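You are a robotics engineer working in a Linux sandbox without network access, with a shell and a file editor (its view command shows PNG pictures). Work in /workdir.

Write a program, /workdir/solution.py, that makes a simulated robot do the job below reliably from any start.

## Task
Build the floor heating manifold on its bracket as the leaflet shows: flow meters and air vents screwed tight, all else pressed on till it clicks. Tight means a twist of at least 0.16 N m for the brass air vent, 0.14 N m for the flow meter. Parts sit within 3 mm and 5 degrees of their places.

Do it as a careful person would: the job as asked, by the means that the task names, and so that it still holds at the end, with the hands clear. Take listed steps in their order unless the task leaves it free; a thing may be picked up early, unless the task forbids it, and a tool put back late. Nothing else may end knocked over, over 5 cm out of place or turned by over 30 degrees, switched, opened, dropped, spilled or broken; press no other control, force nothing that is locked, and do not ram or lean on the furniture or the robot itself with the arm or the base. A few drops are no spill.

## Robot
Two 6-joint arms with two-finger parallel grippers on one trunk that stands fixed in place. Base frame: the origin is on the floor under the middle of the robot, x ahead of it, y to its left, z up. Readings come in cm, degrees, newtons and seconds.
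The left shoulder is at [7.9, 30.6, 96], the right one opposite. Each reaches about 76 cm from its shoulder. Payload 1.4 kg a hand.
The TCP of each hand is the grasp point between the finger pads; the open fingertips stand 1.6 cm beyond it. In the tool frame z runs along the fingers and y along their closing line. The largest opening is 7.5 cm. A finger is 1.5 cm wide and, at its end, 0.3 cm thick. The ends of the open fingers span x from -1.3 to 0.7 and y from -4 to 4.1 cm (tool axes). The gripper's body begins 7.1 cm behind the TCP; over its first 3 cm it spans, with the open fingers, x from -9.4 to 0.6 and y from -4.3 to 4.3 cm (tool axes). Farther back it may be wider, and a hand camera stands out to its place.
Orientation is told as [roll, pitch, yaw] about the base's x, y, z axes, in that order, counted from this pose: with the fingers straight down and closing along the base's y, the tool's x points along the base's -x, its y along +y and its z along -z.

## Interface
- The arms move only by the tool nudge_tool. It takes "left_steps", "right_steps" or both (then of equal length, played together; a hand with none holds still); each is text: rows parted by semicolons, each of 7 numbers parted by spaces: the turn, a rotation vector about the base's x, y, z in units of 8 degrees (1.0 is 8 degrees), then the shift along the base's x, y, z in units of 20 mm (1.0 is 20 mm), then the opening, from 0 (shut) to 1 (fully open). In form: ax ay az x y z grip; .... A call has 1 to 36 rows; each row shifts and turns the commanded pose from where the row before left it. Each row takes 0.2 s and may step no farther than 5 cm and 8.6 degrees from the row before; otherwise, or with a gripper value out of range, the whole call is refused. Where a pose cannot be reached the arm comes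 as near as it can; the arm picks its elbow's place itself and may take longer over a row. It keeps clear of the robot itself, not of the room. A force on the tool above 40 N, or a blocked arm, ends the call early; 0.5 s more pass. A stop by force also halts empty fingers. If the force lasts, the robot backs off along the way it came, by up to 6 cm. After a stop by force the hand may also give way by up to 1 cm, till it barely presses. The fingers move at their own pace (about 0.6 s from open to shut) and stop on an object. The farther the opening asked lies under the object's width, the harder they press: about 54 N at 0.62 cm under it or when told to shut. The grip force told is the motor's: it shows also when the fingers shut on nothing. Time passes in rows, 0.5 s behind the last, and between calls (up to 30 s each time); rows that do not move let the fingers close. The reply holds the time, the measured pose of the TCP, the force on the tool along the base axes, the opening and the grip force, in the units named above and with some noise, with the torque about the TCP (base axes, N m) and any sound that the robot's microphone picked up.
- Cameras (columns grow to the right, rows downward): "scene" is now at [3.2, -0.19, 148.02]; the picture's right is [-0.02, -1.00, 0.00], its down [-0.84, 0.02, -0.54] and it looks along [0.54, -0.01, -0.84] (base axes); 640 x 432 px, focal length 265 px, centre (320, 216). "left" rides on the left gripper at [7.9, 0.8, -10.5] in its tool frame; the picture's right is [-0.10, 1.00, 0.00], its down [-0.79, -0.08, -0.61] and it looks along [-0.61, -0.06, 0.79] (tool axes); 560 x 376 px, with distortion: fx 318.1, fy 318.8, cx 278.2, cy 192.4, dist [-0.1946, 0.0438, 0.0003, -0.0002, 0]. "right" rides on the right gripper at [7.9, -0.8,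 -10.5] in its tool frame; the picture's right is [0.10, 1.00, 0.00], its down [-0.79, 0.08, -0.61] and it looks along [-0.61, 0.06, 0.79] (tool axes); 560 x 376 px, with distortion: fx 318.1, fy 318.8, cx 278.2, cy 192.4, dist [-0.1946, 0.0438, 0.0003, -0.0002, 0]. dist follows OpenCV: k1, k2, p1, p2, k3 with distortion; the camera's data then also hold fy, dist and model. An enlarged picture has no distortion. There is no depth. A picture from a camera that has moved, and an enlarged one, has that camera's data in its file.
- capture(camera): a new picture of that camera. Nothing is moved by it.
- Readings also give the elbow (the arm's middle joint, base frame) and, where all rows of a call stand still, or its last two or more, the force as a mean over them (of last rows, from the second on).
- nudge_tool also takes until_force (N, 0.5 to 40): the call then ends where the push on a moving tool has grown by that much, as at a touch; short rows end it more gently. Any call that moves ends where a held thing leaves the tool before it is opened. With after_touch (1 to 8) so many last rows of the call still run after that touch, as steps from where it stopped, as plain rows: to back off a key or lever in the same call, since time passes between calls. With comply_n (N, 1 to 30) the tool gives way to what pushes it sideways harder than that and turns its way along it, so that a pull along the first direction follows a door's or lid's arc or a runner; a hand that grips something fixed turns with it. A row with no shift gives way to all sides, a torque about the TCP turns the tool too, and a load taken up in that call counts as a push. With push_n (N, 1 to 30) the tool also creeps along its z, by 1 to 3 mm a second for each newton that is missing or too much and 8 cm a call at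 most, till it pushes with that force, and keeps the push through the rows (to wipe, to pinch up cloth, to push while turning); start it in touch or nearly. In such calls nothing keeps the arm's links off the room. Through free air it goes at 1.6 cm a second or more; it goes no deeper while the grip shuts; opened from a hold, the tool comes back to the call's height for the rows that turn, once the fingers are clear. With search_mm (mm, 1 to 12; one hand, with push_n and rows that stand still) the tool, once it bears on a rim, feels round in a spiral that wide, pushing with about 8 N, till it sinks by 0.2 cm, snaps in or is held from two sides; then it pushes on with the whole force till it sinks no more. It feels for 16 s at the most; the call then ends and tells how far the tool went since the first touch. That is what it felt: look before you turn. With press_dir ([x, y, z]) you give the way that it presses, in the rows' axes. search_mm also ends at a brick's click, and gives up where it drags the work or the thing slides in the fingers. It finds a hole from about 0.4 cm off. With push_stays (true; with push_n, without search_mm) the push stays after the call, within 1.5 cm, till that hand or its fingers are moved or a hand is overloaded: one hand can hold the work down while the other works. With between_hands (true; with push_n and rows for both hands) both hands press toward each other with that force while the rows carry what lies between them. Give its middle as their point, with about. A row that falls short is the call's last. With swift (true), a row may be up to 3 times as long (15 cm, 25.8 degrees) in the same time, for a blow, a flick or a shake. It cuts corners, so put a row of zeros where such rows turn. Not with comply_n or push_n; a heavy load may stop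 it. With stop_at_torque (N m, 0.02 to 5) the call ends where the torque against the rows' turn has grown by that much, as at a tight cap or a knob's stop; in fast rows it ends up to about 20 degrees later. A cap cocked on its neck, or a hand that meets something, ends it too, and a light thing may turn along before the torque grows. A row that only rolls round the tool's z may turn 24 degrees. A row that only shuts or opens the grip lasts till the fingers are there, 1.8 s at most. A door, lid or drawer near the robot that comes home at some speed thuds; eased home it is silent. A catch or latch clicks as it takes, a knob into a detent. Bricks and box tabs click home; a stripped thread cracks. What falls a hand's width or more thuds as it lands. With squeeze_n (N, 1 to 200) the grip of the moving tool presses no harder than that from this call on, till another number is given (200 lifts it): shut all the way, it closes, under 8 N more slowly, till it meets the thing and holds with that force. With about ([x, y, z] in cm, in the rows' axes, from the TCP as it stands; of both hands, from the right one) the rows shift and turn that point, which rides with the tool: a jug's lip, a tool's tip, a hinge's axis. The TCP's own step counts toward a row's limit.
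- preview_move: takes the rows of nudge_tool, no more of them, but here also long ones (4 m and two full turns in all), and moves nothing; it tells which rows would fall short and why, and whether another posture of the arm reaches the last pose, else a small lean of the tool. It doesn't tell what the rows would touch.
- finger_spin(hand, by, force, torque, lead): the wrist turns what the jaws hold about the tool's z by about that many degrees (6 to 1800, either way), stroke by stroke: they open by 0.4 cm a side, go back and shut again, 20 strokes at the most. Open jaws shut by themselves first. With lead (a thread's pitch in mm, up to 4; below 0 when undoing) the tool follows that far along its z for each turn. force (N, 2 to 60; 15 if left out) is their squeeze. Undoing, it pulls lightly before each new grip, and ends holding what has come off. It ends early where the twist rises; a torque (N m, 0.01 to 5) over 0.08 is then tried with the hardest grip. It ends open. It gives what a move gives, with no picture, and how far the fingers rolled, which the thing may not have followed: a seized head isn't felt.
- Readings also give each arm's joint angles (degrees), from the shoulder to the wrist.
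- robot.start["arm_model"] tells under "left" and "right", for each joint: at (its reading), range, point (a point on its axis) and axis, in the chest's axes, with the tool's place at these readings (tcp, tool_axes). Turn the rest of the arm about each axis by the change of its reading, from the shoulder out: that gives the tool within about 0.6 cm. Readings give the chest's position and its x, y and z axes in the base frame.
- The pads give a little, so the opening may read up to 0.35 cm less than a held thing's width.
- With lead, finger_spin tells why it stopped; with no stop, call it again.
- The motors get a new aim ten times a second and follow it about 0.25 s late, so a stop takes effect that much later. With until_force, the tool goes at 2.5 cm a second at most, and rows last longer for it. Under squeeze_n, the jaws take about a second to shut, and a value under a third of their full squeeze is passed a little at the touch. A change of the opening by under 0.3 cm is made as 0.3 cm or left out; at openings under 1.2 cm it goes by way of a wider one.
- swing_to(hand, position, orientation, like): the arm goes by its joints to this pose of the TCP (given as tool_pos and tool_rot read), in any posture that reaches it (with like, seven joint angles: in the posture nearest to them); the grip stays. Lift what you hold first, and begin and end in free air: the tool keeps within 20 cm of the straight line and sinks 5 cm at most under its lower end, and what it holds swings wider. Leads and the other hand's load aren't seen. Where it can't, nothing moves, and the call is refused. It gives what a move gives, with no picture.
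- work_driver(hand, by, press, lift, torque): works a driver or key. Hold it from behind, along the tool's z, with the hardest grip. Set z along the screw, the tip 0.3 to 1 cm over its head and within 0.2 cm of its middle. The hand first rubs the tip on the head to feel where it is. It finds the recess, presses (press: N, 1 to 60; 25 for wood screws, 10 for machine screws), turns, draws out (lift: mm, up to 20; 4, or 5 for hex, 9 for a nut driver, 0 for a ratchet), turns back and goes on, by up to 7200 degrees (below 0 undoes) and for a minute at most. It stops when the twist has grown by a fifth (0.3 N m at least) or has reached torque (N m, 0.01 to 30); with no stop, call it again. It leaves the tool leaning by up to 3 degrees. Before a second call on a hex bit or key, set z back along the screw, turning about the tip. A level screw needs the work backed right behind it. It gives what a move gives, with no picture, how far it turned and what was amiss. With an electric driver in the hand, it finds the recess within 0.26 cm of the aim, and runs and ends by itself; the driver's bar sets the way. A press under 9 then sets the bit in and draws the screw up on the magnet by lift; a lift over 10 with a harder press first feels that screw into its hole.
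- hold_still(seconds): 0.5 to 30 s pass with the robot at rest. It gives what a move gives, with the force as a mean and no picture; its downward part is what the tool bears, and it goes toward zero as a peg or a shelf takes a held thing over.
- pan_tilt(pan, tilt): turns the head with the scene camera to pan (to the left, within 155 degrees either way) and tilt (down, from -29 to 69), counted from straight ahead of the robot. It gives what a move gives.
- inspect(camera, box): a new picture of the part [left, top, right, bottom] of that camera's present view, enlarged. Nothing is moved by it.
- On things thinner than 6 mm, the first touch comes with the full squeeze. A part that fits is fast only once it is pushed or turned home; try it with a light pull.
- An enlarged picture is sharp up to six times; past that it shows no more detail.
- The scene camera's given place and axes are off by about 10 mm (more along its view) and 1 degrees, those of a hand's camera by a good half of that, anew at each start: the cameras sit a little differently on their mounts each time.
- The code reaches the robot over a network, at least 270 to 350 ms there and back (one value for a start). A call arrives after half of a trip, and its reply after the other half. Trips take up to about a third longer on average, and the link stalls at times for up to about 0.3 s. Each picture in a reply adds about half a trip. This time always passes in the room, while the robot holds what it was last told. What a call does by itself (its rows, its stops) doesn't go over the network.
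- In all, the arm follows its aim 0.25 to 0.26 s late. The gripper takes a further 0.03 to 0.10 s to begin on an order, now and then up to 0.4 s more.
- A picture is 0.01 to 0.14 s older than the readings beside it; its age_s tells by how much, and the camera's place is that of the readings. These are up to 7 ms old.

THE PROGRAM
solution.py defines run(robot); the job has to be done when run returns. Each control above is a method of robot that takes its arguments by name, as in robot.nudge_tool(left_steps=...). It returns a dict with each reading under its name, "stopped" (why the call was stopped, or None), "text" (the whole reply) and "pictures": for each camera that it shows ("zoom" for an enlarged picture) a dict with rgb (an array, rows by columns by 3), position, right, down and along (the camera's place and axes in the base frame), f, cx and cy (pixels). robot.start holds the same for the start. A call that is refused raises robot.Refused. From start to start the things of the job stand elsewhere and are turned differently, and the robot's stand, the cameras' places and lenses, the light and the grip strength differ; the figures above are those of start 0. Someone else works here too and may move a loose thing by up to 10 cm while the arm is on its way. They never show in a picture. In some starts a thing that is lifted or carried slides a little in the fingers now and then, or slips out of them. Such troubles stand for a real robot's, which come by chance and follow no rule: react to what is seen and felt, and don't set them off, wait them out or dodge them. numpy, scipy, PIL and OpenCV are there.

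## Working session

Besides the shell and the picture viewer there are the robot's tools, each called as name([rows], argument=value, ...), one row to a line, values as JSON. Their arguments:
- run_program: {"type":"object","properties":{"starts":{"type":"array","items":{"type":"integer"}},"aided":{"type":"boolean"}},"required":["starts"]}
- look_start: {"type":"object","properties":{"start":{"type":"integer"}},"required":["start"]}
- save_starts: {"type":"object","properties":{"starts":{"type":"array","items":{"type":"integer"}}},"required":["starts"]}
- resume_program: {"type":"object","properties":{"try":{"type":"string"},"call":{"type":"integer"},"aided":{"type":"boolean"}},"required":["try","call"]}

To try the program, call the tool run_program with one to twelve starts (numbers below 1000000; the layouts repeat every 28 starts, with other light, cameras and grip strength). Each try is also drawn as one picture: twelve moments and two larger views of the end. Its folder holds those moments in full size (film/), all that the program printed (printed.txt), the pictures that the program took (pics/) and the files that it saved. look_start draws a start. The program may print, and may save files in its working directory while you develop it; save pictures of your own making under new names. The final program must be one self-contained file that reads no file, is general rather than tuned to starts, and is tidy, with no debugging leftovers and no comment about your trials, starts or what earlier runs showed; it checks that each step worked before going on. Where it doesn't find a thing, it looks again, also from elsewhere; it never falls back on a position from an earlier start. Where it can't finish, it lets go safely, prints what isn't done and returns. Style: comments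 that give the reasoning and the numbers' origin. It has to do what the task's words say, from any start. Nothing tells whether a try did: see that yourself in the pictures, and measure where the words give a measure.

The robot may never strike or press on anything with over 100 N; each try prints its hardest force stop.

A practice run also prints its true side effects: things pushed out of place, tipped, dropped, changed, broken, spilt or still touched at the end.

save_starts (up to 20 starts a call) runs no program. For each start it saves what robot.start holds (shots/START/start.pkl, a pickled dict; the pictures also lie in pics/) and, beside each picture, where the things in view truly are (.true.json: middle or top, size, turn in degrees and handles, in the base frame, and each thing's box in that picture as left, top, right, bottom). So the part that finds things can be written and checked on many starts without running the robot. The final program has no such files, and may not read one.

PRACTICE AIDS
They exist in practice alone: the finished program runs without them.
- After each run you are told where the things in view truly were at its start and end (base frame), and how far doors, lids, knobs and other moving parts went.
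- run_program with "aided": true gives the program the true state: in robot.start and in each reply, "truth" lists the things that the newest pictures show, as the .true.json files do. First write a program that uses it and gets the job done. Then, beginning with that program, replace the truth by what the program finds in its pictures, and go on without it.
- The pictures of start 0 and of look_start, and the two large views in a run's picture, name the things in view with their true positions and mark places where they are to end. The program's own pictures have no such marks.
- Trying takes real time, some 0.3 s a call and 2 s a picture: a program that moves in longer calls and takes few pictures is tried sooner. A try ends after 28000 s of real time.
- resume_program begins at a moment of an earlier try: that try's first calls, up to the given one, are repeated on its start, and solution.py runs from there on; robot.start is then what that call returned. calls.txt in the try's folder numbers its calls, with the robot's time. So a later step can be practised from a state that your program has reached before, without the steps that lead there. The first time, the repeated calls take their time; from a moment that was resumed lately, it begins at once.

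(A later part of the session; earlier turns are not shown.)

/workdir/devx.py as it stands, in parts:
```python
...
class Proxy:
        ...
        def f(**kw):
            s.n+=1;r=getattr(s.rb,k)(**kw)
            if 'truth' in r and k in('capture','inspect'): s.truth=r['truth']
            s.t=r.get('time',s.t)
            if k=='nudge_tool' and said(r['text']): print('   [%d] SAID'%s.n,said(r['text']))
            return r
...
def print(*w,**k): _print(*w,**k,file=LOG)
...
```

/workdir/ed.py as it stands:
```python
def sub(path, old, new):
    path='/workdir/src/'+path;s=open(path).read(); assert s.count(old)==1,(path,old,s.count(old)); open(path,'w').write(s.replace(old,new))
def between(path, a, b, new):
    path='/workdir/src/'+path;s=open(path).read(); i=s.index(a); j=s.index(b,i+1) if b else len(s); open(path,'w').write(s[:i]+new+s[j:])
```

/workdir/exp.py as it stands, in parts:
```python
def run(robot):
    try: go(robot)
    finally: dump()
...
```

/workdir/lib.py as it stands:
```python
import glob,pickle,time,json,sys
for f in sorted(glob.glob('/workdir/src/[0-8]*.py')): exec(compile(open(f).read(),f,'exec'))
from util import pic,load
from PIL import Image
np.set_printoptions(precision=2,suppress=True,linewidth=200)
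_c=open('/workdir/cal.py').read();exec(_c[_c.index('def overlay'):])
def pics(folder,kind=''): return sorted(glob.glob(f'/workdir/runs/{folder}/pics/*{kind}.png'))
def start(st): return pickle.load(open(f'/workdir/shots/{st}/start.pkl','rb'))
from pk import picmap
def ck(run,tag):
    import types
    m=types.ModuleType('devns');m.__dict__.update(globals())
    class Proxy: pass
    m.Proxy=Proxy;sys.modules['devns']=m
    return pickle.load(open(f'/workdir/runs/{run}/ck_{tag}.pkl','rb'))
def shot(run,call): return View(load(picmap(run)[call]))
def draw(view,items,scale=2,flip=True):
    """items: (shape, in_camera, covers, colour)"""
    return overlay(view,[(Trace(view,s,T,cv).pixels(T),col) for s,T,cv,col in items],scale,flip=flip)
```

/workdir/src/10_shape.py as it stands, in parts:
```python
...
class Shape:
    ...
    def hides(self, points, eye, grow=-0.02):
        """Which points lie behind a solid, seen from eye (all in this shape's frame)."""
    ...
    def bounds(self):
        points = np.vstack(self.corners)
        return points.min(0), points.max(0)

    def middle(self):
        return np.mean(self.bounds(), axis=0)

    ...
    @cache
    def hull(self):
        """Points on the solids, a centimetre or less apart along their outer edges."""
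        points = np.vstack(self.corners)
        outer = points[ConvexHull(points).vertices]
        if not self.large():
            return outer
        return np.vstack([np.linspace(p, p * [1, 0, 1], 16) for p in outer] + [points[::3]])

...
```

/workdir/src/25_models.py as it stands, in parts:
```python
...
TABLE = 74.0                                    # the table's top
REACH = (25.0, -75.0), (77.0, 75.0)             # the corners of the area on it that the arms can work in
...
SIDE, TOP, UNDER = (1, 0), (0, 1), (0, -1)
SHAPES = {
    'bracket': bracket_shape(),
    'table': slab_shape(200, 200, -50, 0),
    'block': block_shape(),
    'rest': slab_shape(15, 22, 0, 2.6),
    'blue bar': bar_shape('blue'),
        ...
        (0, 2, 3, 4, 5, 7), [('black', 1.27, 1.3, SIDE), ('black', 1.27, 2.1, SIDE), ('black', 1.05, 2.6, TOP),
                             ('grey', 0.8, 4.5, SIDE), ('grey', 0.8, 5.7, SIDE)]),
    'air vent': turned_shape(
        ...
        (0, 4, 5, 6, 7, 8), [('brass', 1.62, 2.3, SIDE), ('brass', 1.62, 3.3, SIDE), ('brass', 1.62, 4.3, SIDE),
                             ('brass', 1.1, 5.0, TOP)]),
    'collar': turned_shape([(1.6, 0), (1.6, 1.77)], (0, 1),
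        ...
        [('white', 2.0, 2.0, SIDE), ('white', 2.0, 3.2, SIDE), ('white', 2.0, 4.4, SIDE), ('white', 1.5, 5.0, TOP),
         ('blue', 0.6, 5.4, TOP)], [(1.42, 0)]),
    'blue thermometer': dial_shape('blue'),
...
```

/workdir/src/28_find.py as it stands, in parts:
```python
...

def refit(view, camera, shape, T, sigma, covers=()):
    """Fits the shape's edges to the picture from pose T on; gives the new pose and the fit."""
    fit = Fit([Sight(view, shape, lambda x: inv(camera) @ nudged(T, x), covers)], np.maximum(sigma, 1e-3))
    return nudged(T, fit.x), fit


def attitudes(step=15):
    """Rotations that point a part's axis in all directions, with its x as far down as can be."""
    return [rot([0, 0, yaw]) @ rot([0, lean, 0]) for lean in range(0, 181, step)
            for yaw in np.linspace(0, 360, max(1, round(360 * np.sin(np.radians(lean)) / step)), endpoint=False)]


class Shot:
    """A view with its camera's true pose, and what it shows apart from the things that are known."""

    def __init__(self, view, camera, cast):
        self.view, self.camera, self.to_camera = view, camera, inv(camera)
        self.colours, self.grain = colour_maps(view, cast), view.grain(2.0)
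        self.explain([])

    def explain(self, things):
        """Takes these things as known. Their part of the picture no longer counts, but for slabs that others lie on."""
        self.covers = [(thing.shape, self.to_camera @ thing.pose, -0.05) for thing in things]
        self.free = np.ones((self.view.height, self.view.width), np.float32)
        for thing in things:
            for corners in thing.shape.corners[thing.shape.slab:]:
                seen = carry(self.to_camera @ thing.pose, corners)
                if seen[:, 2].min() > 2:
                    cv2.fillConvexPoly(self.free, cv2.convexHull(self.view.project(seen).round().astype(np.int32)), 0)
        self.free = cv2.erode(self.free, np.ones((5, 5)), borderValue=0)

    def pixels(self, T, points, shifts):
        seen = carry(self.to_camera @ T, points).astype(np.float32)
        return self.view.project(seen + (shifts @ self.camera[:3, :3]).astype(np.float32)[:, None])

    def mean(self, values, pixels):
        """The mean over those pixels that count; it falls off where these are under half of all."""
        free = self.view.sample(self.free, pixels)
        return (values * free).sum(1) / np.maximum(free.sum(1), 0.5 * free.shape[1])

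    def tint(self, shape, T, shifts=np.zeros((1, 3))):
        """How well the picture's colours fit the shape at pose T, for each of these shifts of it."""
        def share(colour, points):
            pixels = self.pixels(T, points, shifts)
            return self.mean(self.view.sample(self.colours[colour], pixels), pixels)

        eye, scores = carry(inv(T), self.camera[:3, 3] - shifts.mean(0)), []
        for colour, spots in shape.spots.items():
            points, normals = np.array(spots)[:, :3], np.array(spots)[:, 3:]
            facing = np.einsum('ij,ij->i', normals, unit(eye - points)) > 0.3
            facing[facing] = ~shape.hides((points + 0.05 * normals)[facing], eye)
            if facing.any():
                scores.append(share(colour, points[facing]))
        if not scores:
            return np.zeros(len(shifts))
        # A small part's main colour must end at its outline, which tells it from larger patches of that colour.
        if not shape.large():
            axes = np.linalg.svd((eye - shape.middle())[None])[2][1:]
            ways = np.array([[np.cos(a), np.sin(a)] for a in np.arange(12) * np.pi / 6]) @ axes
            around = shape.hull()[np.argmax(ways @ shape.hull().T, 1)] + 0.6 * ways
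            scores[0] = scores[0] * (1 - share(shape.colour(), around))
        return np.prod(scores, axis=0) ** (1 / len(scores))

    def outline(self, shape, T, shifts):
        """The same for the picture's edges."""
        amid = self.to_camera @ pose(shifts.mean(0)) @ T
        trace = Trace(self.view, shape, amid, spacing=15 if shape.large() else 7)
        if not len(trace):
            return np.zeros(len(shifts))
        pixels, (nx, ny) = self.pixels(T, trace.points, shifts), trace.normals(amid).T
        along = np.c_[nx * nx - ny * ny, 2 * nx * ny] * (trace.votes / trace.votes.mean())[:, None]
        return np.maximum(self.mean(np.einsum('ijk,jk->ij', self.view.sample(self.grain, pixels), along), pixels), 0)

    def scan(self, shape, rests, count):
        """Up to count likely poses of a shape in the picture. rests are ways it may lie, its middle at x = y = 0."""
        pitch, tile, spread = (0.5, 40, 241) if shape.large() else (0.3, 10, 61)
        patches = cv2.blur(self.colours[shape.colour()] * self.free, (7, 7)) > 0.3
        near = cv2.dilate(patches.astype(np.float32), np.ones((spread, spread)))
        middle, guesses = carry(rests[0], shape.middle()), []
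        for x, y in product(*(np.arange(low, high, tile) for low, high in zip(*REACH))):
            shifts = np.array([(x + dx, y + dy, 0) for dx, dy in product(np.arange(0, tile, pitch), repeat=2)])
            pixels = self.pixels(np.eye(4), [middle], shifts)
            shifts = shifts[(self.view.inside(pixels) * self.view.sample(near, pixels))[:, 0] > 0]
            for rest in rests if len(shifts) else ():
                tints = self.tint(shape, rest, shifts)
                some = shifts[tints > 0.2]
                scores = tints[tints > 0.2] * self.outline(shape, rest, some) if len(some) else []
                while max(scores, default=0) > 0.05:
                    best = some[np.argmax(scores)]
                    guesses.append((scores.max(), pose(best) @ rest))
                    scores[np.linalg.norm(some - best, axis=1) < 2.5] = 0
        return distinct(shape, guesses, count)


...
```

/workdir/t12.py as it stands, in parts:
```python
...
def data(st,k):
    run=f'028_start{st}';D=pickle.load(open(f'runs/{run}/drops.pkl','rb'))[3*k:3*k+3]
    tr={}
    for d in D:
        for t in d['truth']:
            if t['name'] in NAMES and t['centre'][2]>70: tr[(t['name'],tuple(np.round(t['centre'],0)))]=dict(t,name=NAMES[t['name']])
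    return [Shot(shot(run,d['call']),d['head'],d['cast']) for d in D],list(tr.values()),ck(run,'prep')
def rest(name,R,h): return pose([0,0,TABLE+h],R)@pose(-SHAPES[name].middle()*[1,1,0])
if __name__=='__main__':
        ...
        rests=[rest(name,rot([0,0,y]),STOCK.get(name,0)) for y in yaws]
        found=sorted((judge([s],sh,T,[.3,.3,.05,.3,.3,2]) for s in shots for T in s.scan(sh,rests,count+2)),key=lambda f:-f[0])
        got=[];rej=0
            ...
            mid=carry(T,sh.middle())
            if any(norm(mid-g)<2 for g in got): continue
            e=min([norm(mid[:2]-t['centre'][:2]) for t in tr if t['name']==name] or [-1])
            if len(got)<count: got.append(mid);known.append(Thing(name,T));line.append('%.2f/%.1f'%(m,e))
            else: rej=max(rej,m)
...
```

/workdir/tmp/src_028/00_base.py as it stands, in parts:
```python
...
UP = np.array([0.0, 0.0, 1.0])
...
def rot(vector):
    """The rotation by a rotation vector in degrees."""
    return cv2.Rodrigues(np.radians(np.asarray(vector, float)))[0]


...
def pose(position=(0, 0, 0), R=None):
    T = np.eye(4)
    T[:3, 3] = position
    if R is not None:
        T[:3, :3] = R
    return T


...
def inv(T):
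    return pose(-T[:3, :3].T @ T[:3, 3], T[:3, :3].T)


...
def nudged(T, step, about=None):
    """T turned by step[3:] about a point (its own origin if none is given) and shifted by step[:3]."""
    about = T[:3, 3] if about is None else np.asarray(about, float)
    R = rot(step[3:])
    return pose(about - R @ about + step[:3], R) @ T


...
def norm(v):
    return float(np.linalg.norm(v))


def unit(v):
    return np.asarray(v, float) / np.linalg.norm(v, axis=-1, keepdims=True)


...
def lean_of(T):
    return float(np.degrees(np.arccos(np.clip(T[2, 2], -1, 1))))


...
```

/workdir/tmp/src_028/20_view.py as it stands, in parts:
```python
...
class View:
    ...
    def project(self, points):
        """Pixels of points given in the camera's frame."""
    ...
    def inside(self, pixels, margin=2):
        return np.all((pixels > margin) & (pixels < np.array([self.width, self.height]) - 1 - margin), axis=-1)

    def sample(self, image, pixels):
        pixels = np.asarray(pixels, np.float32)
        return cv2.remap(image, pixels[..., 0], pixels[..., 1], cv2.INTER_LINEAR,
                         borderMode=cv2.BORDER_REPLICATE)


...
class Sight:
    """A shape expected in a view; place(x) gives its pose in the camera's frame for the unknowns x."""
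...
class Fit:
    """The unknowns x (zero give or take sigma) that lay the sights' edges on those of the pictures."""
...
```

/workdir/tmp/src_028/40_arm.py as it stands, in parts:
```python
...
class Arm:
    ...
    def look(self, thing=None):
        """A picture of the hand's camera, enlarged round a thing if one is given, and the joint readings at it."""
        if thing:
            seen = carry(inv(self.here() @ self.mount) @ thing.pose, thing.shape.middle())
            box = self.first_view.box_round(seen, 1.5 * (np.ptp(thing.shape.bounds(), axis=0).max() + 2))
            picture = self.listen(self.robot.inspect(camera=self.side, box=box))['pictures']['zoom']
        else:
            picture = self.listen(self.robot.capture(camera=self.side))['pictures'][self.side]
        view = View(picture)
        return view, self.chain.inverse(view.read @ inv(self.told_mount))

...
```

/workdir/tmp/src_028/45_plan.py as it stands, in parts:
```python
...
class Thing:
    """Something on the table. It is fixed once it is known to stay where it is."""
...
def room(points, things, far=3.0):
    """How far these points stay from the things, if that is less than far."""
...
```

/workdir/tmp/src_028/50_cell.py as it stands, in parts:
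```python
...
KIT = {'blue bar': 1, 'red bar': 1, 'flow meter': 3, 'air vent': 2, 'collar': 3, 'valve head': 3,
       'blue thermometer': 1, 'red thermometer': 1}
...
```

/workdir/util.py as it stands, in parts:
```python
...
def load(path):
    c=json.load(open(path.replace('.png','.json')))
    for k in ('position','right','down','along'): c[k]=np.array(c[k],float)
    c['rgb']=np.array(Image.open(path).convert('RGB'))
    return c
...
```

```bash
cd /workdir; python - <<'E'
from ed import *
between('28_find.py',"    def explain(self","    def pixels(",'''    def explain(self, things):
        """Takes these things as known. Their part of the picture no longer counts, but for slabs that others lie on."""
        self.covers = [(thing.shape, self.to_camera @ thing.pose, -0.05) for thing in things]
        free = np.ones((self.view.height, self.view.width), np.float32)
        for shape, in_camera, _ in self.covers:
            for corners in (carry(in_camera, corners) for corners in shape.corners[shape.slab:]):
                if corners[:, 2].min() > 2:
                    cv2.fillConvexPoly(free, cv2.convexHull(self.view.project(corners).round().astype(np.int32)), 0)
        self.free = cv2.erode(free, np.ones((5, 5)), borderValue=0)
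        return self

''')
between('28_find.py',"    def scan(self",None,'''    def guesses(self, shape, rests, shifts):
        """The peaks, as (score, pose), of colours and edges over these poses of a shape and these shifts of them."""
        for rest in rests if len(shifts) else ():
            tints = self.tint(shape, rest, shifts)
            some = shifts[tints > 0.2]
            scores = tints[tints > 0.2] * self.outline(shape, rest, some) if len(some) else []
            while max(scores, default=0) > 0.05:
                best = some[np.argmax(scores)]
                yield scores.max(), pose(best) @ rest
                scores[np.linalg.norm(some - best, axis=1) < 2.5] = 0

    def sweep(self, shape, rests):
        """Guesses all over the table, tile by tile, wherever the shape's main colour is near."""
        pitch, tile = (0.5, 40) if shape.large() else (0.3, 10)
        distance = (TABLE - self.camera[2, 3]) / self.camera[2, 2]
        spread = int(shape.size() * self.view.focal[0] / abs(distance)) + 9
        patches = cv2.blur(self.colours[shape.colour()] * self.free, (7, 7)) > 0.3
        near = cv2.dilate(patches.astype(np.float32), np.ones((spread, spread)))
        for x, y in product(*(np.arange(low, high, tile) for low, high in zip(*REACH))):
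            shifts = np.array([(x + dx, y + dy, 0) for dx, dy in product(np.arange(0, tile, pitch), repeat=2)])
            pixels = self.pixels(rests[0], [shape.middle()], shifts)
            yield from self.guesses(shape, rests, shifts[(self.view.inside(pixels) * self.view.sample(near, pixels))[:, 0] > 0])

    def judge(self, shape, T, sigma):
        """Fits a shape from pose T on. Gives how well edges and colours then agree, from 0 to 1, and the pose."""
        T, fit = refit(self.view, self.camera, shape, T, sigma, self.covers)
        return fit.support * np.sqrt(self.tint(shape, T)[0]), T

    def best(self, shape, guesses, count, sigma):
        """Judges so many of the best guesses that differ in place or direction; gives (merit, pose), best first."""
        chosen = []
        for _, T in sorted(guesses, key=lambda guess: -guess[0]):
            close = [P for P in chosen if norm(shape.middle(P) - shape.middle(T)) < 1.5]
            if len(chosen) < count and len(close) < 3 and all(P[:3, 2] @ T[:3, 2] < 0.8 for P in close):
                chosen.append(T)
        return sorted((self.judge(shape, T, sigma) for T in chosen), key=lambda found: -found[0])
''')
between('28_find.py',"def refit(","def attitudes",'''def refit(view, camera, shape, T, sigma, covers=()):
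    """Fits the shape's edges to the picture from pose T on; gives the new pose and the fit."""
    middle = shape.middle(T)
    fit = Fit([Sight(view, shape, lambda x: inv(camera) @ nudged(T, x, middle), covers)], np.maximum(sigma, 1e-3))
    return nudged(T, fit.x, middle), fit


''')
sub('28_find.py',"class Shot:",'''def centred(shape, R, z):
    """The pose of a shape turned by R, with its middle at this height over x = y = 0."""
    return pose([0, 0, z], R) @ pose(-shape.middle())


class Shot:''')
between('10_shape.py',"    def middle(self):","    @cache\n    def hull",'''    def middle(self, T=np.eye(4)):
        return carry(T, np.mean(self.bounds(), axis=0))

    def size(self):
        return np.ptp(self.bounds(), axis=0).max()

    def large(self):
        return self.size() > 10

    def colour(self):
        return next(iter(self.spots))

''')
sub('40_arm.py',"1.5 * (np.ptp(thing.shape.bounds(), axis=0).max() + 2))","1.5 * (thing.shape.size() + 2))")
E
cat > t13.py <<'E'
# general search for fallen parts on the drop pictures
exec(open('t12.py').read().split("if __name__")[0])
ims=[]
for st in map(int,sys.argv[1:]):
    shots,tr0,c=data(st,0);n=len(pickle.load(open(f'runs/028_start{st}/drops.pkl','rb')))//3
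    shots,tr,c=data(st,n-1);t0=time.time()
    base=[t for t in c.things if not t.fixed];known=[c.bracket]+c.stands
    # frame offset
    P=np.array([t.shape.middle(t.pose) for t in base]);Q=np.array([min((u['centre'] for u in tr0 if u['name']==t.name),key=lambda q:norm(np.array(q)-t.shape.middle(t.pose)),default=[0,0,0]) for t in base])
    ok=np.linalg.norm(P-Q,axis=1)<4;A=np.linalg.lstsq(np.c_[Q[ok,:2],np.ones(ok.sum())],P[ok,:2],rcond=None)[0]
    line=[]
    for t in base:
        s=min(shots,key=lambda s:norm(s.view.project(carry(s.to_camera,t.shape.middle(t.pose)))-s.view.centre)).explain([c.bracket]+c.stands)
        m,T=s.judge(t.shape,t.pose,[.3,.3,.1,1.5,1.5,1]);still=any(u['name']==t.name and u['tilt']<5 and norm(np.r_[u['centre'][:2],1]@A-t.shape.middle(t.pose)[:2])<.8 and abs(u['centre'][2]-t.shape.middle(t.pose)[2])<.6 for u in tr)
        if (m>.45)!=still or .35<m<.52: line.append('V %s %.2f %s'%(t.name,m,still))
        if m>.45: known.append(t)
    for name,count in KIT.items():
        miss=count-sum(t.name==name for t in known);sh=SHAPES[name]
        if not miss or sh.large(): continue
        rests=[centred(sh,R,TABLE+2.5) for R in attitudes()]
        found=sorted(((m,T,s) for s in shots for m,T in s.explain(known).best(sh,s.sweep(sh,rests),3*miss+4,[.3,.3,.3,6,6,6])),key=lambda f:-f[0])
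        got=[]
        for m,T,s in found:
            mid=sh.middle(T)
            if any(norm(mid-g)<2 for g in got) or len(got)>miss: continue
            got.append(mid)
            def err(u):
                q=np.r_[np.r_[u['centre'][:2],1]@A,u['centre'][2]];r=unit(mid-s.camera[:3,3]);return norm(np.cross(q-mid,r))
            u=min((u for u in tr if u['name']==name),key=err,default=None)
            line.append('%s%s %.2f e%.1f %d/%d'%('' if len(got)<=miss else 'x',name[-6:],m,err(u) if u else -1,lean_of(T),u['tilt'] if u else -1))
            if len(got)<=miss and m>.3: known.append(Thing(name,T))
    print(st,'%.0fs'%(time.time()-t0),' | '.join(line))
E
python t13.py 0 3 7 9 & python t13.py 10 12 14 17; wait
```

```text
Still running in the background as job /tmp/bash_jobs.1000/d64e837da851 (pid 6059).
```

```bash
cd /workdir; cat /tmp/bash_jobs.1000/d64e837da851/stdout; kill -- -$(cat /tmp/bash_jobs.1000/d64e837da851/pid); cat > t14.py <<'E'
exec(open('t12.py').read().split("if __name__")[0])
import cProfile,pstats
shots,tr,c=data(7,9);s=shots[2].explain([c.bracket]+c.stands)
for name in ('collar','flow meter','air vent'):
    sh=SHAPES[name];rests=[centred(sh,R,TABLE+2.5) for R in attitudes()][::10];t0=time.time()
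    cProfile.run('g=list(s.sweep(sh,rests))','tmp/prof');print(name,len(g),time.time()-t0)
pstats.Stats('tmp/prof').sort_stats('cumtime').print_stats(12)
E
timeout 200 python t14.py | cut -c1-150 | tail -30
```

```text
collar 77 0.2222287654876709
flow meter 828 3.0192837715148926
air vent 108 0.40781307220458984
Tue Dec 29 00:24:27 2026    tmp/prof

         182162 function calls (182079 primitive calls) in 0.407 seconds

   Ordered by: cumulative time
   List reduced from 152 to 12 due to restriction <12>

   ncalls  tottime  percall  cumtime  percall filename:lineno(function)
        1    0.000    0.000    0.407    0.407 {built-in method builtins.exec}
        1    0.000    0.000    0.406    0.406 <string>:1(<module>)
      109    0.016    0.000    0.406    0.004 /workdir/src/28_find.py:113(sweep)
      198    0.003    0.000    0.359    0.002 /workdir/src/28_find.py:102(guesses)
      152    0.011    0.000    0.196    0.001 /workdir/src/28_find.py:69(tint)
       83    0.002    0.000    0.155    0.002 /workdir/src/28_find.py:92(outline)
      304    0.001    0.000    0.123    0.000 /workdir/src/28_find.py:71(share)
       83    0.009    0.000    0.110    0.001 /workdir/src/20_view.py:64(__init__)
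      477    0.036    0.000    0.099    0.000 /workdir/src/28_find.py:60(pixels)
      235    0.033    0.000    0.070    0.000 /workdir/src/10_shape.py:91(hides)
      809    0.063    0.000    0.063    0.000 /workdir/src/20_view.py:18(project)
       83    0.021    0.000    0.059    0.001 /workdir/src/10_shape.py:65(edges)
```

```bash
cd /workdir; python - <<'E'
from ed import *
between('28_find.py',"    def sweep(self","    def judge(",'''    def sweep(self, shape, rests):
        """Guesses all over the table, tile by tile, wherever the shape's main colour is near."""
        pitch, tile = (0.5, 40) if shape.large() else (0.3, 15)
        patches = cv2.blur(self.colours[shape.colour()] * self.free, (7, 7)) > 0.5
        far = cv2.distanceTransform((~patches).astype(np.uint8), cv2.DIST_L2, 3)
        for x, y in product(*(np.arange(low, high, tile) for low, high in zip(*REACH))):
            shifts = np.array([(x + dx, y + dy, 0) for dx, dy in product(np.arange(0, tile, pitch), repeat=2)])
            hearts = carry(self.to_camera, carry(rests[0], shape.heart()) + shifts)
            pixels = self.view.project(hearts)
            near = self.view.sample(far, pixels[None])[0] * hearts[:, 2] / self.view.focal[0] < (11 if shape.large() else 1)
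            yield from self.guesses(shape, rests, shifts[near & self.view.inside(pixels)])

''')
sub('28_find.py','''    """The pose of a shape turned by R, with its middle at this height over x = y = 0."""
    return pose([0, 0, z], R) @ pose(-shape.middle())''','''    """The pose of a shape turned by R, with its heart at this height over x = y = 0."""
    return pose([0, 0, z], R) @ pose(-shape.heart())''')
sub('10_shape.py',"        return next(iter(self.spots))\n",'''        return next(iter(self.spots))

    def heart(self):
        """The middle of its main colour."""
        return np.mean(self.spots[self.colour()], axis=0)[:3]
''')
sub('28_find.py','def attitudes(step=15)','def attitudes(step=18)')
E
export OMP_NUM_THREADS=1 OPENBLAS_NUM_THREADS=1; sed -i 's/^from util import pic,load/from util import pic,load\ncv2.setNumThreads(1)/' lib.py; timeout 200 python t14.py | head -3;  (timeout 500 python -u t13.py 0 3 7 9 & timeout 500 python -u t13.py 10 12 14 17; wait)
```

```text
collar 40 0.12703752517700195
flow meter 399 0.7527260780334473
air vent 56 0.14893126487731934
10 56s V flow meter 0.00 True | V air vent 0.00 True | V valve head 0.00 True | V blue thermometer 0.00 True |  meter 0.74 e0.0 2/0 |  meter 0.73 e0.1 96/96 |  meter 0.54 e26.8 86/96 | x meter 0.52 e1.9 161/0 | r vent 0.68 e0.2 5/0 | r vent 0.59 e0.7 176/0 | xr vent 0.56 e1.1 31/0 | collar 0.86 e0.1 179/180 | collar 0.81 e0.0 179/180 | xcollar 0.70 e41.9 55/180 | e head 0.69 e0.1 0/0 | e head 0.66 e0.0 92/90 | e head 0.59 e0.0 92/90 | xe head 0.54 e12.5 90/90 | ometer 0.77 e0.1 2/0 | xometer 0.28 e1.9 50/0 | ometer 0.77 e0.1 3/0 | xometer 0.43 e2.0 45/0
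0 57s V blue bar 0.81 False | V collar 0.86 False |  meter 0.83 e-1.0 1/-1 |  meter 0.80 e-1.0 103/-1 |  meter 0.75 e-1.0 2/-1 | x meter 0.70 e-1.0 171/-1 | r vent 0.71 e-1.0 81/-1 | r vent 0.68 e-1.0 5/-1 | xr vent 0.65 e-1.0 175/-1 | collar 0.90 e-1.0 32/-1 | collar 0.86 e-1.0 179/-1 | xcollar 0.61 e-1.0 53/-1 | e head 0.71 e-1.0 0/-1 | e head 0.68 e-1.0 0/-1 | e head 0.66 e-1.0 99/-1 | xe head 0.50 e-1.0 142/-1 | ometer 0.82 e-1.0 49/-1 | xometer 0.39 e-1.0 86/-1 | ometer 0.79 e-1.0 4/-1 | xometer 0.47 e-1.0 128/-1
3 51s V flow meter 0.00 True | V air vent 0.00 True | V collar 0.00 True | V valve head 0.00 True | V blue thermometer 0.00 True | V red thermometer 0.00 True |  meter 0.64 e0.0 1/0 |  meter 0.53 e1.7 160/0 |  meter 0.52 e0.6 43/134 | x meter 0.50 e46.1 120/98 | r vent 0.68 e0.2 5/0 | r vent 0.61 e0.7 177/0 | xr vent 0.54 e1.4 54/0 | collar 0.84 e0.2 2/0 | collar 0.83 e0.2 89/90 | collar 0.55 e39.6 54/90 | xcollar 0.53 e1.7 121/0 | e head 0.65 e0.0 0/0 | e head 0.65 e0.1 0/0 | e head 0.61 e0.2 86/90 | xe head 0.45 e37.5 132/0 | ometer 0.62 e0.0 2/0 | xometer 0.27 e2.1 59/0 | ometer 0.62 e0.1 9/0 | xometer 0.52 e17.6 109/0
12 59s V blue bar 0.48 False | V flow meter 0.00 True | V air vent 0.00 True | V collar 0.00 True | V valve head 0.00 True | V red thermometer 0.00 True |  meter 0.80 e0.1 2/0 |  meter 0.76 e0.1 3/0 |  meter 0.70 e2.4 172/0 | x meter 0.65 e0.0 98/98 | r vent 0.74 e0.2 5/0 | r vent 0.70 e0.4 32/146 | xr vent 0.54 e43.4 116/146 | collar 0.90 e0.2 89/90 | collar 0.86 e0.0 1/0 | xcollar 0.77 e32.0 53/90 | e head 0.78 e0.1 90/90 | e head 0.77 e0.0 0/0 | e head 0.50 e39.6 134/90 | xe head 0.48 e42.8 136/90 | ometer 0.74 e0.1 2/0 | xometer 0.36 e1.9 55/0 | ometer 0.81 e0.1 3/0 | xometer 0.46 e64.4 52/0
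7 52s V red bar 0.36 False | V flow meter 0.00 True | V air vent 0.00 True | V valve head 0.00 True | V red thermometer 0.00 True |  meter 0.79 e0.0 99/98 |  meter 0.75 e0.3 66/0 |  meter 0.68 e0.1 30/0 | x meter 0.63 e58.1 163/0 | r vent 0.65 e0.7 174/0 | r vent 0.55 e52.5 130/0 | xr vent 0.55 e58.7 112/0 | collar 0.88 e0.1 1/0 | collar 0.86 e0.3 35/32 | xcollar 0.72 e20.9 127/0 | e head 0.70 e0.0 0/0 | e head 0.69 e0.1 0/0 | e head 0.48 e30.2 133/0 | xe head 0.47 e0.2 179/180 | ometer 0.80 e0.1 48/48 | xometer 0.59 e1.9 133/48 | ometer 0.79 e0.1 2/0 | xometer 0.42 e49.1 89/0
14 50s V flow meter 0.00 True | V air vent 0.00 True | V collar 0.00 True | V valve head 0.00 True | V valve head 0.00 True | V red thermometer 0.00 True |  meter 0.75 e0.0 97/98 |  meter 0.71 e0.0 0/0 |  meter 0.71 e1.6 162/98 | x meter 0.55 e53.6 149/98 | r vent 0.84 e50.7 125/0 | r vent 0.75 e52.2 124/0 | xr vent 0.70 e0.2 6/0 | collar 0.93 e0.3 2/0 | collar 0.91 e0.2 91/90 | collar 0.84 e0.1 1/0 | xcollar 0.63 e33.4 55/0 | e head 0.71 e0.0 0/0 | e head 0.70 e0.0 0/0 | e head 0.69 e0.2 0/0 | xe head 0.47 e56.3 134/0 | ometer 0.74 e0.1 2/0 | xometer 0.50 e55.9 50/0 | ometer 0.79 e0.1 3/0 | xometer 0.43 e1.1 112/0
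17 42s V blue bar 0.77 False | V red bar 0.66 False |  meter 0.77 e-1.0 1/-1 |  meter 0.72 e-1.0 93/-1 |  meter 0.70 e-1.0 94/-1 | x meter 0.59 e-1.0 149/-1 | r vent 0.71 e-1.0 6/-1 | r vent 0.41 e-1.0 145/-1 | xr vent 0.39 e-1.0 36/-1 | collar 0.84 e-1.0 178/-1 | collar 0.83 e-1.0 178/-1 | collar 0.64 e-1.0 125/-1 | xcollar 0.60 e-1.0 53/-1 | e head 0.70 e-1.0 0/-1 | e head 0.63 e-1.0 0/-1 | e head 0.54 e-1.0 132/-1 | xe head 0.51 e-1.0 142/-1 | ometer 0.74 e-1.0 1/-1 | ometer 0.77 e-1.0 1/-1 | xometer 0.45 e-1.0 51/-1
9 47s V flow meter 0.00 True | V air vent 0.00 True | V collar 0.00 True | V valve head 0.00 True | V valve head 0.00 True | V blue thermometer 0.00 True |  meter 0.67 e0.1 7/0 |  meter 0.57 e0.1 112/112 |  meter 0.50 e1.7 160/0 | x meter 0.47 e1.3 143/112 | r vent 0.80 e0.0 121/121 | r vent 0.61 e0.5 176/0 | xr vent 0.54 e52.3 87/121 | collar 0.84 e0.2 3/0 | collar 0.81 e0.1 1/0 | collar 0.81 e0.1 89/90 | xcollar 0.58 e32.4 53/0 | e head 0.68 e0.2 0/0 | e head 0.59 e0.1 92/90 | e head 0.54 e0.0 1/0 | xe head 0.42 e8.3 127/90 | ometer 0.66 e0.1 1/0 | ometer 0.63 e0.1 49/48 | xometer 0.47 e63.6 51/48
```

```bash
cd /workdir; python - <<'E'
from ed import *
sub('28_find.py',"    def pixels(",'''    def discount(self, earlier):
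        """Nothing new lies where an earlier shot of the same view showed the same, with no thing known there."""
        change = np.abs(np.log((self.view.smooth + 10) / (earlier.view.smooth + 10))).max(2)
        fresh = np.maximum(cv2.dilate(np.clip(change / 0.15 - 1, 0, 1), np.ones((5, 5))), 1 - earlier.free)
        self.colours = {colour: fresh * likeness for colour, likeness in self.colours.items()}

    def margin(self, point):
        """How many pixels within the picture a point is."""
        pixel = self.view.project(carry(self.to_camera, point))
        return min(*pixel, *([self.view.width, self.view.height] - pixel))

    def pixels(''')
s=open('t13.py').read()
s=s.replace("shots,tr0,c=data(st,0);","shots0,tr0,c=data(st,0);")
s=s.replace("min(shots,key=lambda s:norm(s.view.project(carry(s.to_camera,t.shape.middle(t.pose)))-s.view.centre))","max(shots,key=lambda s:s.margin(t.shape.middle(t.pose)))")
s=s.replace("    for name,count in KIT.items():","    for s,s0 in zip(shots,shots0): s.discount(s0.explain(c.things+c.stands))\n    for name,count in KIT.items():")
s=s.replace("if (m>.45)!=still or .35<m<.52:","if tr and ((m>.45)!=still or .35<m<.52):")
open('t13.py','w').write(s)
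E
export OMP_NUM_THREADS=1 OPENBLAS_NUM_THREADS=1; (timeout 500 python -u t13.py 0 3 7 9 & timeout 500 python -u t13.py 10 12 14 17; wait)
```

```text
0 18s  meter 0.81 e-1.0 103/-1 |  meter 0.76 e-1.0 2/-1 | x meter 0.52 e-1.0 36/-1 | r vent 0.71 e-1.0 81/-1 | xr vent 0.45 e-1.0 117/-1 | collar 0.90 e-1.0 32/-1 | collar 0.86 e-1.0 179/-1 | xcollar 0.58 e-1.0 113/-1 | e head 0.71 e-1.0 0/-1 | e head 0.65 e-1.0 99/-1 | xe head 0.40 e-1.0 118/-1 | ometer 0.82 e-1.0 49/-1 | xometer 0.39 e-1.0 86/-1
10 19s  meter 0.73 e0.1 96/96 |  meter 0.50 e2.4 97/96 | x meter 0.48 e2.3 56/96 | r vent 0.59 e0.7 176/0 | xr vent 0.52 e1.8 117/0 | collar 0.86 e0.1 179/180 | collar 0.81 e0.0 179/180 | xcollar 0.53 e19.0 38/180 | e head 0.66 e0.0 92/90 | e head 0.60 e0.0 92/90 | xe head 0.41 e5.9 109/90 | ometer 0.77 e0.1 3/0 | xometer 0.43 e2.0 45/0
3 14s  meter 0.54 e0.6 46/134 |  meter 0.44 e17.0 153/98 | x meter 0.44 e1.1 151/134 | r vent 0.61 e0.7 177/0 | xr vent 0.55 e1.4 54/0 | collar 0.83 e0.2 89/90 | collar 0.41 e1.0 78/0 | xcollar 0.40 e1.9 90/90 | e head 0.70 e0.0 0/0 | e head 0.66 e0.2 86/90 | xe head 0.39 e1.8 48/0
12 17s V blue bar 0.48 False |  meter 0.79 e0.1 3/0 |  meter 0.65 e0.0 98/98 | x meter 0.51 e1.7 100/0 | r vent 0.70 e0.4 32/146 | xr vent 0.54 e43.4 116/146 | collar 0.90 e0.2 89/90 | e head 0.79 e0.1 90/90 | e head 0.39 e9.4 94/0 | xe head 0.38 e41.5 51/90 | ometer 0.35 e58.4 108/0 | xometer 0.10 e57.1 91/0
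7 19s V red bar 0.36 False | V air vent 0.50 True |  meter 0.78 e0.0 99/98 |  meter 0.75 e0.3 66/0 | x meter 0.63 e58.1 163/0 | r vent 0.62 e1.2 63/90 | xr vent 0.55 e52.5 130/0 | collar 0.88 e0.1 1/0 | collar 0.86 e0.3 35/32 | xcollar 0.68 e20.6 113/0 | e head 0.72 e0.0 0/0 | e head 0.48 e0.2 179/180 | xe head 0.34 e43.3 125/0 | ometer 0.80 e0.1 48/48 | xometer 0.59 e1.9 133/48
14 18s  meter 0.78 e0.0 98/98 |  meter 0.57 e0.1 147/98 | x meter 0.55 e53.6 149/98 | r vent 0.84 e50.7 125/0 | xr vent 0.75 e52.2 124/0 | collar 0.93 e0.3 2/0 | collar 0.91 e0.2 91/90 | xcollar 0.25 e2.2 109/90 | e head 0.71 e0.0 0/0 | xe head 0.42 e3.0 76/0 | ometer 0.74 e0.1 2/0 | xometer 0.50 e55.9 50/0
17 13s  meter 0.73 e-1.0 93/-1 |  meter 0.72 e-1.0 104/-1 | x meter 0.53 e-1.0 108/-1 | r vent 0.41 e-1.0 145/-1 | xr vent 0.32 e-1.0 123/-1 | collar 0.84 e-1.0 178/-1 | collar 0.83 e-1.0 178/-1 | collar 0.39 e-1.0 95/-1 | xcollar 0.36 e-1.0 87/-1 | e head 0.73 e-1.0 0/-1 | e head 0.43 e-1.0 48/-1 | xe head 0.39 e-1.0 53/-1
9 19s  meter 0.70 e0.1 112/112 |  meter 0.53 e0.3 73/112 | x meter 0.47 e1.3 143/112 | r vent 0.81 e0.0 123/121 | xr vent 0.54 e52.3 87/121 | collar 0.84 e0.2 3/0 | collar 0.81 e0.1 89/90 | xcollar 0.45 e23.3 54/0 | e head 0.57 e0.1 92/90 | xe head 0.36 e7.1 59/0 | ometer 0.63 e0.1 49/48 | xometer 0.36 e51.6 72/48
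```

```bash
cd /workdir; python - <<'E'
from ed import *
between('28_find.py',"        eye, scores = carry(inv(T)","    def outline(",'''        eye, score = carry(inv(T), self.camera[:3, 3] - shifts.mean(0)), np.ones(len(shifts))
        for colour, spots in shape.spots.items():
            points, normals = np.array(spots)[:, :3], np.array(spots)[:, 3:]
            facing = np.einsum('ij,ij->i', normals, unit(eye - points)) > 0.3
            facing[facing] = ~shape.hides((points + 0.05 * normals)[facing], eye)
            least = 0.0 if colour == shape.colour() else 0.25       # only the main colour is a must
            score *= least + (1 - least) * share(colour, points[facing]) if facing.any() else 3 * least
        # A small part's main colour must end at its outline, which tells it from larger patches of that colour.
        if not shape.large():
            axes = np.linalg.svd((eye - shape.middle())[None])[2][1:]
            ways = np.array([[np.cos(a), np.sin(a)] for a in np.arange(12) * np.pi / 6]) @ axes
            score *= 1 - share(shape.colour(), shape.hull()[np.argmax(ways @ shape.hull().T, 1)] + 0.6 * ways)
        return np.sqrt(score)

''')
sub('28_find.py',"fit.support * np.sqrt(self.tint(shape, T)[0]), T","fit.support * self.tint(shape, T)[0], T")
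sub('28_find.py',"""            some = shifts[tints > 0.2]
            scores = tints[tints > 0.2] *""","""            some = shifts[tints > 0.3]
            scores = tints[tints > 0.3] *""")
sub('25_models.py',"('grey', 0.8, 4.5, SIDE), ('grey', 0.8, 5.7, SIDE)]),","('grey', 0.8, 4.5, SIDE), ('grey', 0.8, 5.7, SIDE), ('brass', 0.35, 0, UNDER)]),")
sub('25_models.py',"('brass', 1.1, 5.0, TOP)]),","('brass', 1.4, 1.8, UNDER), ('black', 0.37, 5.4, SIDE)]),")
sub('25_models.py',"('blue', 0.6, 5.4, TOP)], [(1.42, 0)]),","('blue', 0.6, 5.4, TOP)], [(1.42, 0)]),")
s=open('t13.py').read()
s=s.replace("if m>.45: known.append(t)","if m>.4 or t.shape.large(): known.append(Thing(t.name,T if m>.4 else max(s.best(t.shape,s.sweep(t.shape,[centred(t.shape,rot([0,0,y])@rot([0,r,0]),TABLE+5.8) for y in range(60,121,4) for r in (0,-60,60)]),4,[.3,.3,.3,3,8,3]),key=lambda f:f[0])[1]))").replace('(m>.45)!=still or .35<m<.52','(m>.4)!=still or .3<m<.48')
open('t13.py','w').write(s)
s=open('t12.py').read()
s=s.replace("sorted((judge([s],sh,T,[.3,.3,.05,.3,.3,2]) for s in shots for T in s.scan(sh,rests,count+2))","sorted((f for s in shots for f in s.best(sh,s.sweep(sh,rests),count+2,[.3,.3,.05,.3,.3,2]))")
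s=s.replace("pose(-SHAPES[name].middle()*[1,1,0])","pose(-SHAPES[name].heart()*[1,1,0])").replace("line.append('%.2f/%.1f'%(m,e))","line.append('%.2f'%m+'!'*int(e>4))").replace("if any(norm(mid-g)<2 for g in got): continue","if any(norm(mid-g)<2 for g in got) or room(mid[None],known)<.3 or (name=='block' and room(carry(T,sh.hull())-UP,known)<-.3): continue")
open('t12.py','w').write(s)
E
export OMP_NUM_THREADS=1 OPENBLAS_NUM_THREADS=1; (timeout 500 python -u t12.py 0 3 7 9 & timeout 500 python -u t12.py 10 12 14 17; wait); (timeout 500 python -u t13.py 3 7 9 & timeout 500 python -u t13.py 10 12 14; wait)
```

```text
10 18s 0.79 (block x0.43) 0.74 (blue b x0.33) 0.73 (red ba x0.22) 0.65 0.65 0.58 (flow m x0.24) 0.41 0.39 (air ve x0.00) 0.83 0.80 0.72 (collar x0.21) 0.64 0.63 0.57 (valve  x0.19) (blue t x0.00) 0.19! (red th x0.17)
0 18s 0.86 (block x0.48) 0.81 (blue b x0.36) 0.75 (red ba x0.43) 0.68 0.66 0.57 (flow m x0.29) 0.44 0.41 (air ve x0.14) 0.85 0.84 0.74 (collar x0.22) 0.65 0.61 0.59 (valve  x0.17) (blue t x0.00) 0.23! (red th x0.21)
12 16s 0.81 (block x0.00) 0.76 (blue b x0.34) 0.77 (red ba x0.42) 0.68 0.61 0.58 (flow m x0.29) 0.41 0.39 (air ve x0.13) 0.82 0.80 0.80 (collar x0.28) 0.72 0.69 0.63 (valve  x0.17) (blue t x0.00) 0.22! (red th x0.21)
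3 17s 0.70 (block x0.35) 0.65 (blue b x0.34) 0.67 (red ba x0.33) 0.62 0.57 0.50 (flow m x0.27) 0.43 0.40 (air ve x0.15) 0.75 0.73 0.72 (collar x0.24) 0.61 0.61 0.61 (valve  x0.16) (blue t x0.00) 0.17! (red th x0.15)
14 17s 0.86 (block x0.00) 0.73 (blue b x0.31) 0.70 (red ba x0.44) 0.61 0.53 0.45 (flow m x0.22) 0.62 0.39 (air ve x0.14) 0.85 0.84 0.75 (collar x0.21) 0.64 0.63 0.61 (valve  x0.16) (blue t x0.00) 0.21! (red th x0.18)
7 18s 0.82 (block x0.00) 0.72 (blue b x0.40) 0.68 (red ba x0.46) 0.67 0.54 0.46 (flow m x0.28) 0.60 0.37 (air ve x0.12) 0.83 0.81 0.74 (collar x0.19) 0.65 0.65 0.60 (valve  x0.16) (blue t x0.00) 0.21! (red th x0.17)
17 17s 0.80 (block x0.00) 0.77 (blue b x0.21) 0.60 (red ba x0.33) 0.65 0.64 0.64 (flow m x0.21) 0.42 0.39 (air ve x0.11) 0.82 0.81 0.77 (collar x0.21) 0.66 0.66 0.61 (valve  x0.18) (blue t x0.00) 0.21! (red th x0.18)
9 18s 0.81 (block x0.00) 0.72 (blue b x0.34) 0.70 (red ba x0.33) 0.66 0.62 0.58 (flow m x0.23) 0.37 0.37 (air ve x0.00) 0.79 0.75 0.74 (collar x0.19) 0.68 0.61 0.61 (valve  x0.19) (blue t x0.00) 0.17! (red th x0.10)
3 16s V air vent 0.43 True |  meter 0.41 e0.6 46/134 |  meter 0.28 e23.7 55/98 | x meter 0.28 e2.9 131/134 | r vent 0.46 e0.1 80/0 | xr vent 0.42 e1.4 115/0 | collar 0.83 e0.2 89/90 | collar 0.55 e1.8 121/0 | xcollar 0.47 e0.1 2/0 | e head 0.66 e0.0 0/0 | e head 0.57 e0.2 86/90 | xe head 0.36 e1.8 48/0
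10 20s V air vent 0.41 True |  meter 0.51 e0.1 96/96 |  meter 0.32 e11.9 66/96 | x meter 0.31 e2.3 56/96 | r vent 0.41 e0.2 88/0 | xr vent 0.35 e1.6 125/0 | collar 0.86 e0.1 179/180 | collar 0.81 e0.0 1/180 | xcollar 0.53 e19.0 38/180 | e head 0.52 e0.0 92/90 | e head 0.52 e0.0 92/90 | xe head 0.40 e7.1 107/90 | ometer 0.76 e0.1 3/0 | xometer 0.25 e1.3 120/0
12 16s V blue bar 0.47 False | V air vent 0.41 True |  meter 0.65 e0.4 51/0 |  meter 0.48 e0.0 98/98 | x meter 0.33 e10.5 51/98 | r vent 0.59 e0.1 146/146 | xr vent 0.34 e2.0 114/146 | collar 0.90 e0.2 89/90 | e head 0.68 e0.1 90/90 | e head 0.38 e14.7 125/0 | xe head 0.36 e16.7 108/0 | ometer 0.74 e0.1 2/0 | xometer 0.18 e2.3 54/0
7 20s V red bar 0.31 False | V air vent 0.32 True |  meter 0.68 e0.3 66/0 |  meter 0.60 e0.0 99/98 | x meter 0.39 e2.5 142/98 | r vent 0.57 e0.2 76/0 | r vent 0.40 e0.3 109/90 | xr vent 0.36 e1.3 110/0 | collar 0.88 e0.1 1/0 | collar 0.87 e0.3 35/32 | xcollar 0.35 e2.0 40/32 | e head 0.68 e0.0 0/0 | e head 0.42 e0.2 179/180 | xe head 0.27 e2.7 156/0 | ometer 0.70 e0.1 48/48 | xometer 0.51 e1.9 133/48
14 16s V air vent 0.39 True |  meter 0.60 e0.0 97/98 |  meter 0.42 e0.5 139/98 | x meter 0.40 e2.3 107/98 | r vent 0.52 e0.1 162/0 | r vent 0.46 e0.7 175/0 | xr vent 0.33 e1.5 121/0 | collar 0.93 e0.3 2/0 | collar 0.91 e0.2 91/90 | xcollar 0.30 e1.7 75/90 | e head 0.65 e0.0 0/0 | xe head 0.39 e2.5 68/0 | ometer 0.73 e0.1 2/0
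9 20s V air vent 0.40 True | V valve head 0.45 True |  meter 0.54 e0.1 112/112 |  meter 0.28 e3.3 112/0 | x meter 0.27 e0.1 38/112 | r vent 0.57 e0.8 120/121 | r vent 0.52 e0.0 81/0 | xr vent 0.37 e2.1 60/121 | collar 0.84 e0.2 3/0 | collar 0.81 e0.1 89/90 | xcollar 0.32 e16.7 138/0 | e head 0.49 e0.1 92/90 | xe head 0.30 e8.2 76/0 | ometer 0.63 e0.1 49/48 | xometer 0.23 e1.8 112/48
```

```bash
cd /workdir; cat > t15.py <<'E'
exec(open('t12.py').read().split("if __name__")[0])
ims=[]
for st in (3,7,9,14):
    shots,tr,c=data(st,9 if st!=9 else 8);s=shots[2];sl=np.s_[30:260,150:450]
    ims+= [np.clip(s.view.rgb[sl]*1.3,0,255).astype(np.uint8),(255*np.dstack([s.colours['brass'],s.colours['black'],s.colours['grey']])[sl]).astype(np.uint8)]
tile(ims,4,'tmp/m.png',1.3)
E
python t15.py
```

```text
(no output)
```

View /workdir/tmp/m.png

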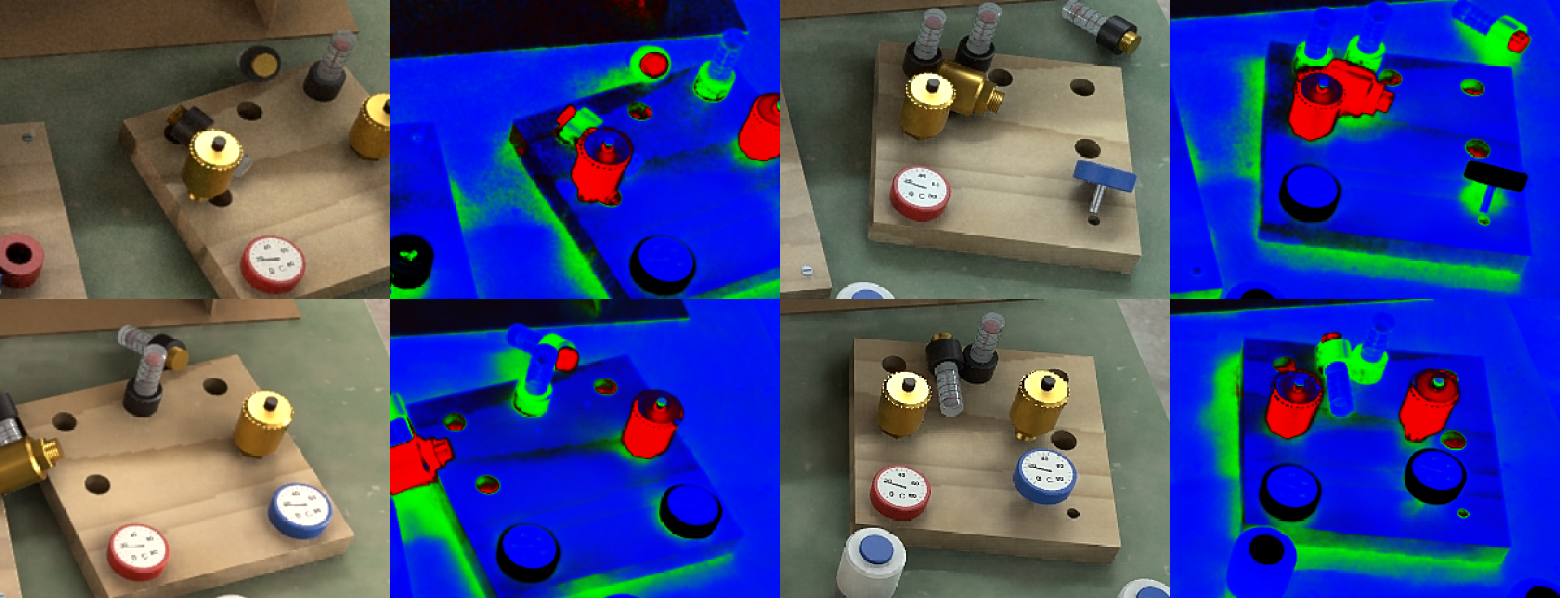

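```bash
cd /workdir; cat > t16.py <<'E'
exec(open('t12.py').read().split("if __name__")[0])
import collections
R=collections.defaultdict(list)
def logs(s,cast): return np.log((s.view.smooth+4)/(cast/cast.mean()).astype(np.float32))
for st in (0,3,7,9,10,12,14,17):
    shots,tr,c=data(st,0);s=shots[2];L=logs(s,c.cast);med=np.median(L.max(2))
    def put(k,P):
        px=s.view.project(carry(s.to_camera,P));v=s.view.sample(L,px[None])[0]
        R[k].append(np.median(np.c_[v[:,0]-v[:,1],v[:,2]-v[:,1],v.max(1)-med],axis=0))
    def side(t,r,zs):
        e=unit((s.camera[:3,3]-t.pose[:3,3])*[1,1,0]);return [t.pose[:3,3]+r*rot([0,0,a])@e+z*UP for a in(-40,-20,0,20,40) for z in zs]
    for t in c.things:
        if t.name=='flow meter': put('nut',side(t,1.27,(1.3,1.7,2.1)));put('tube',side(t,.8,(3.3,4,4.6,5.2,5.8)))
        if t.name=='air vent': put('vent',side(t,1.62,(2.5,3.3,4.1)));put('venttop',side(t,1.0,(5,)));put('cap',[t.pose[:3,3]+5.8*UP])
        if t.name=='valve head': put('head',side(t,2,(2.5,3.3,4.1)));put('base',side(t,1.95,(.5,.8)))
    b=c.stands[-1];put('wood',carry(b.pose,[(x,y,2.2) for x in(-3,3) for y in(-2,0,2)]));put('table',[(x,-46,74) for x in (70,72)]+[(50,-17,74)]*0+list(carry(b.pose,[(-10.5,y,0) for y in(-6,-3,0,3,6)])))
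    put('shadow',carry(b.pose,[(x,9.7,0) for x in(-6,-3,0,3)]))
for k,v in R.items(): v=np.array(v);print('%8s'%k,'r-g %.2f..%.2f  b-g %.2f..%.2f  light %.2f..%.2f'%tuple(np.c_[v.min(0),v.max(0)].ravel()))
E
python t16.py
```

```text
     nut r-g 0.08..0.27  b-g -0.31..-0.11  light -1.82..-1.31
    tube r-g -0.06..0.01  b-g 0.03..0.11  light -0.49..-0.17
    vent r-g 0.26..0.33  b-g -1.17..-0.96  light -0.39..-0.14
 venttop r-g -0.03..0.14  b-g -0.63..-0.20  light 0.57..0.92
     cap r-g -0.07..0.01  b-g -0.03..0.12  light -0.25..0.01
    head r-g -0.06..0.01  b-g -0.00..0.06  light -0.21..0.22
    base r-g -0.11..-0.01  b-g 0.01..0.08  light -1.12..-0.44
    wood r-g 0.07..0.09  b-g -0.16..-0.10  light 0.08..0.37
   table r-g -0.14..-0.11  b-g -0.10..-0.06  light -0.32..0.04
  shadow r-g -0.14..-0.04  b-g -0.26..-0.12  light -1.41..-0.57
```

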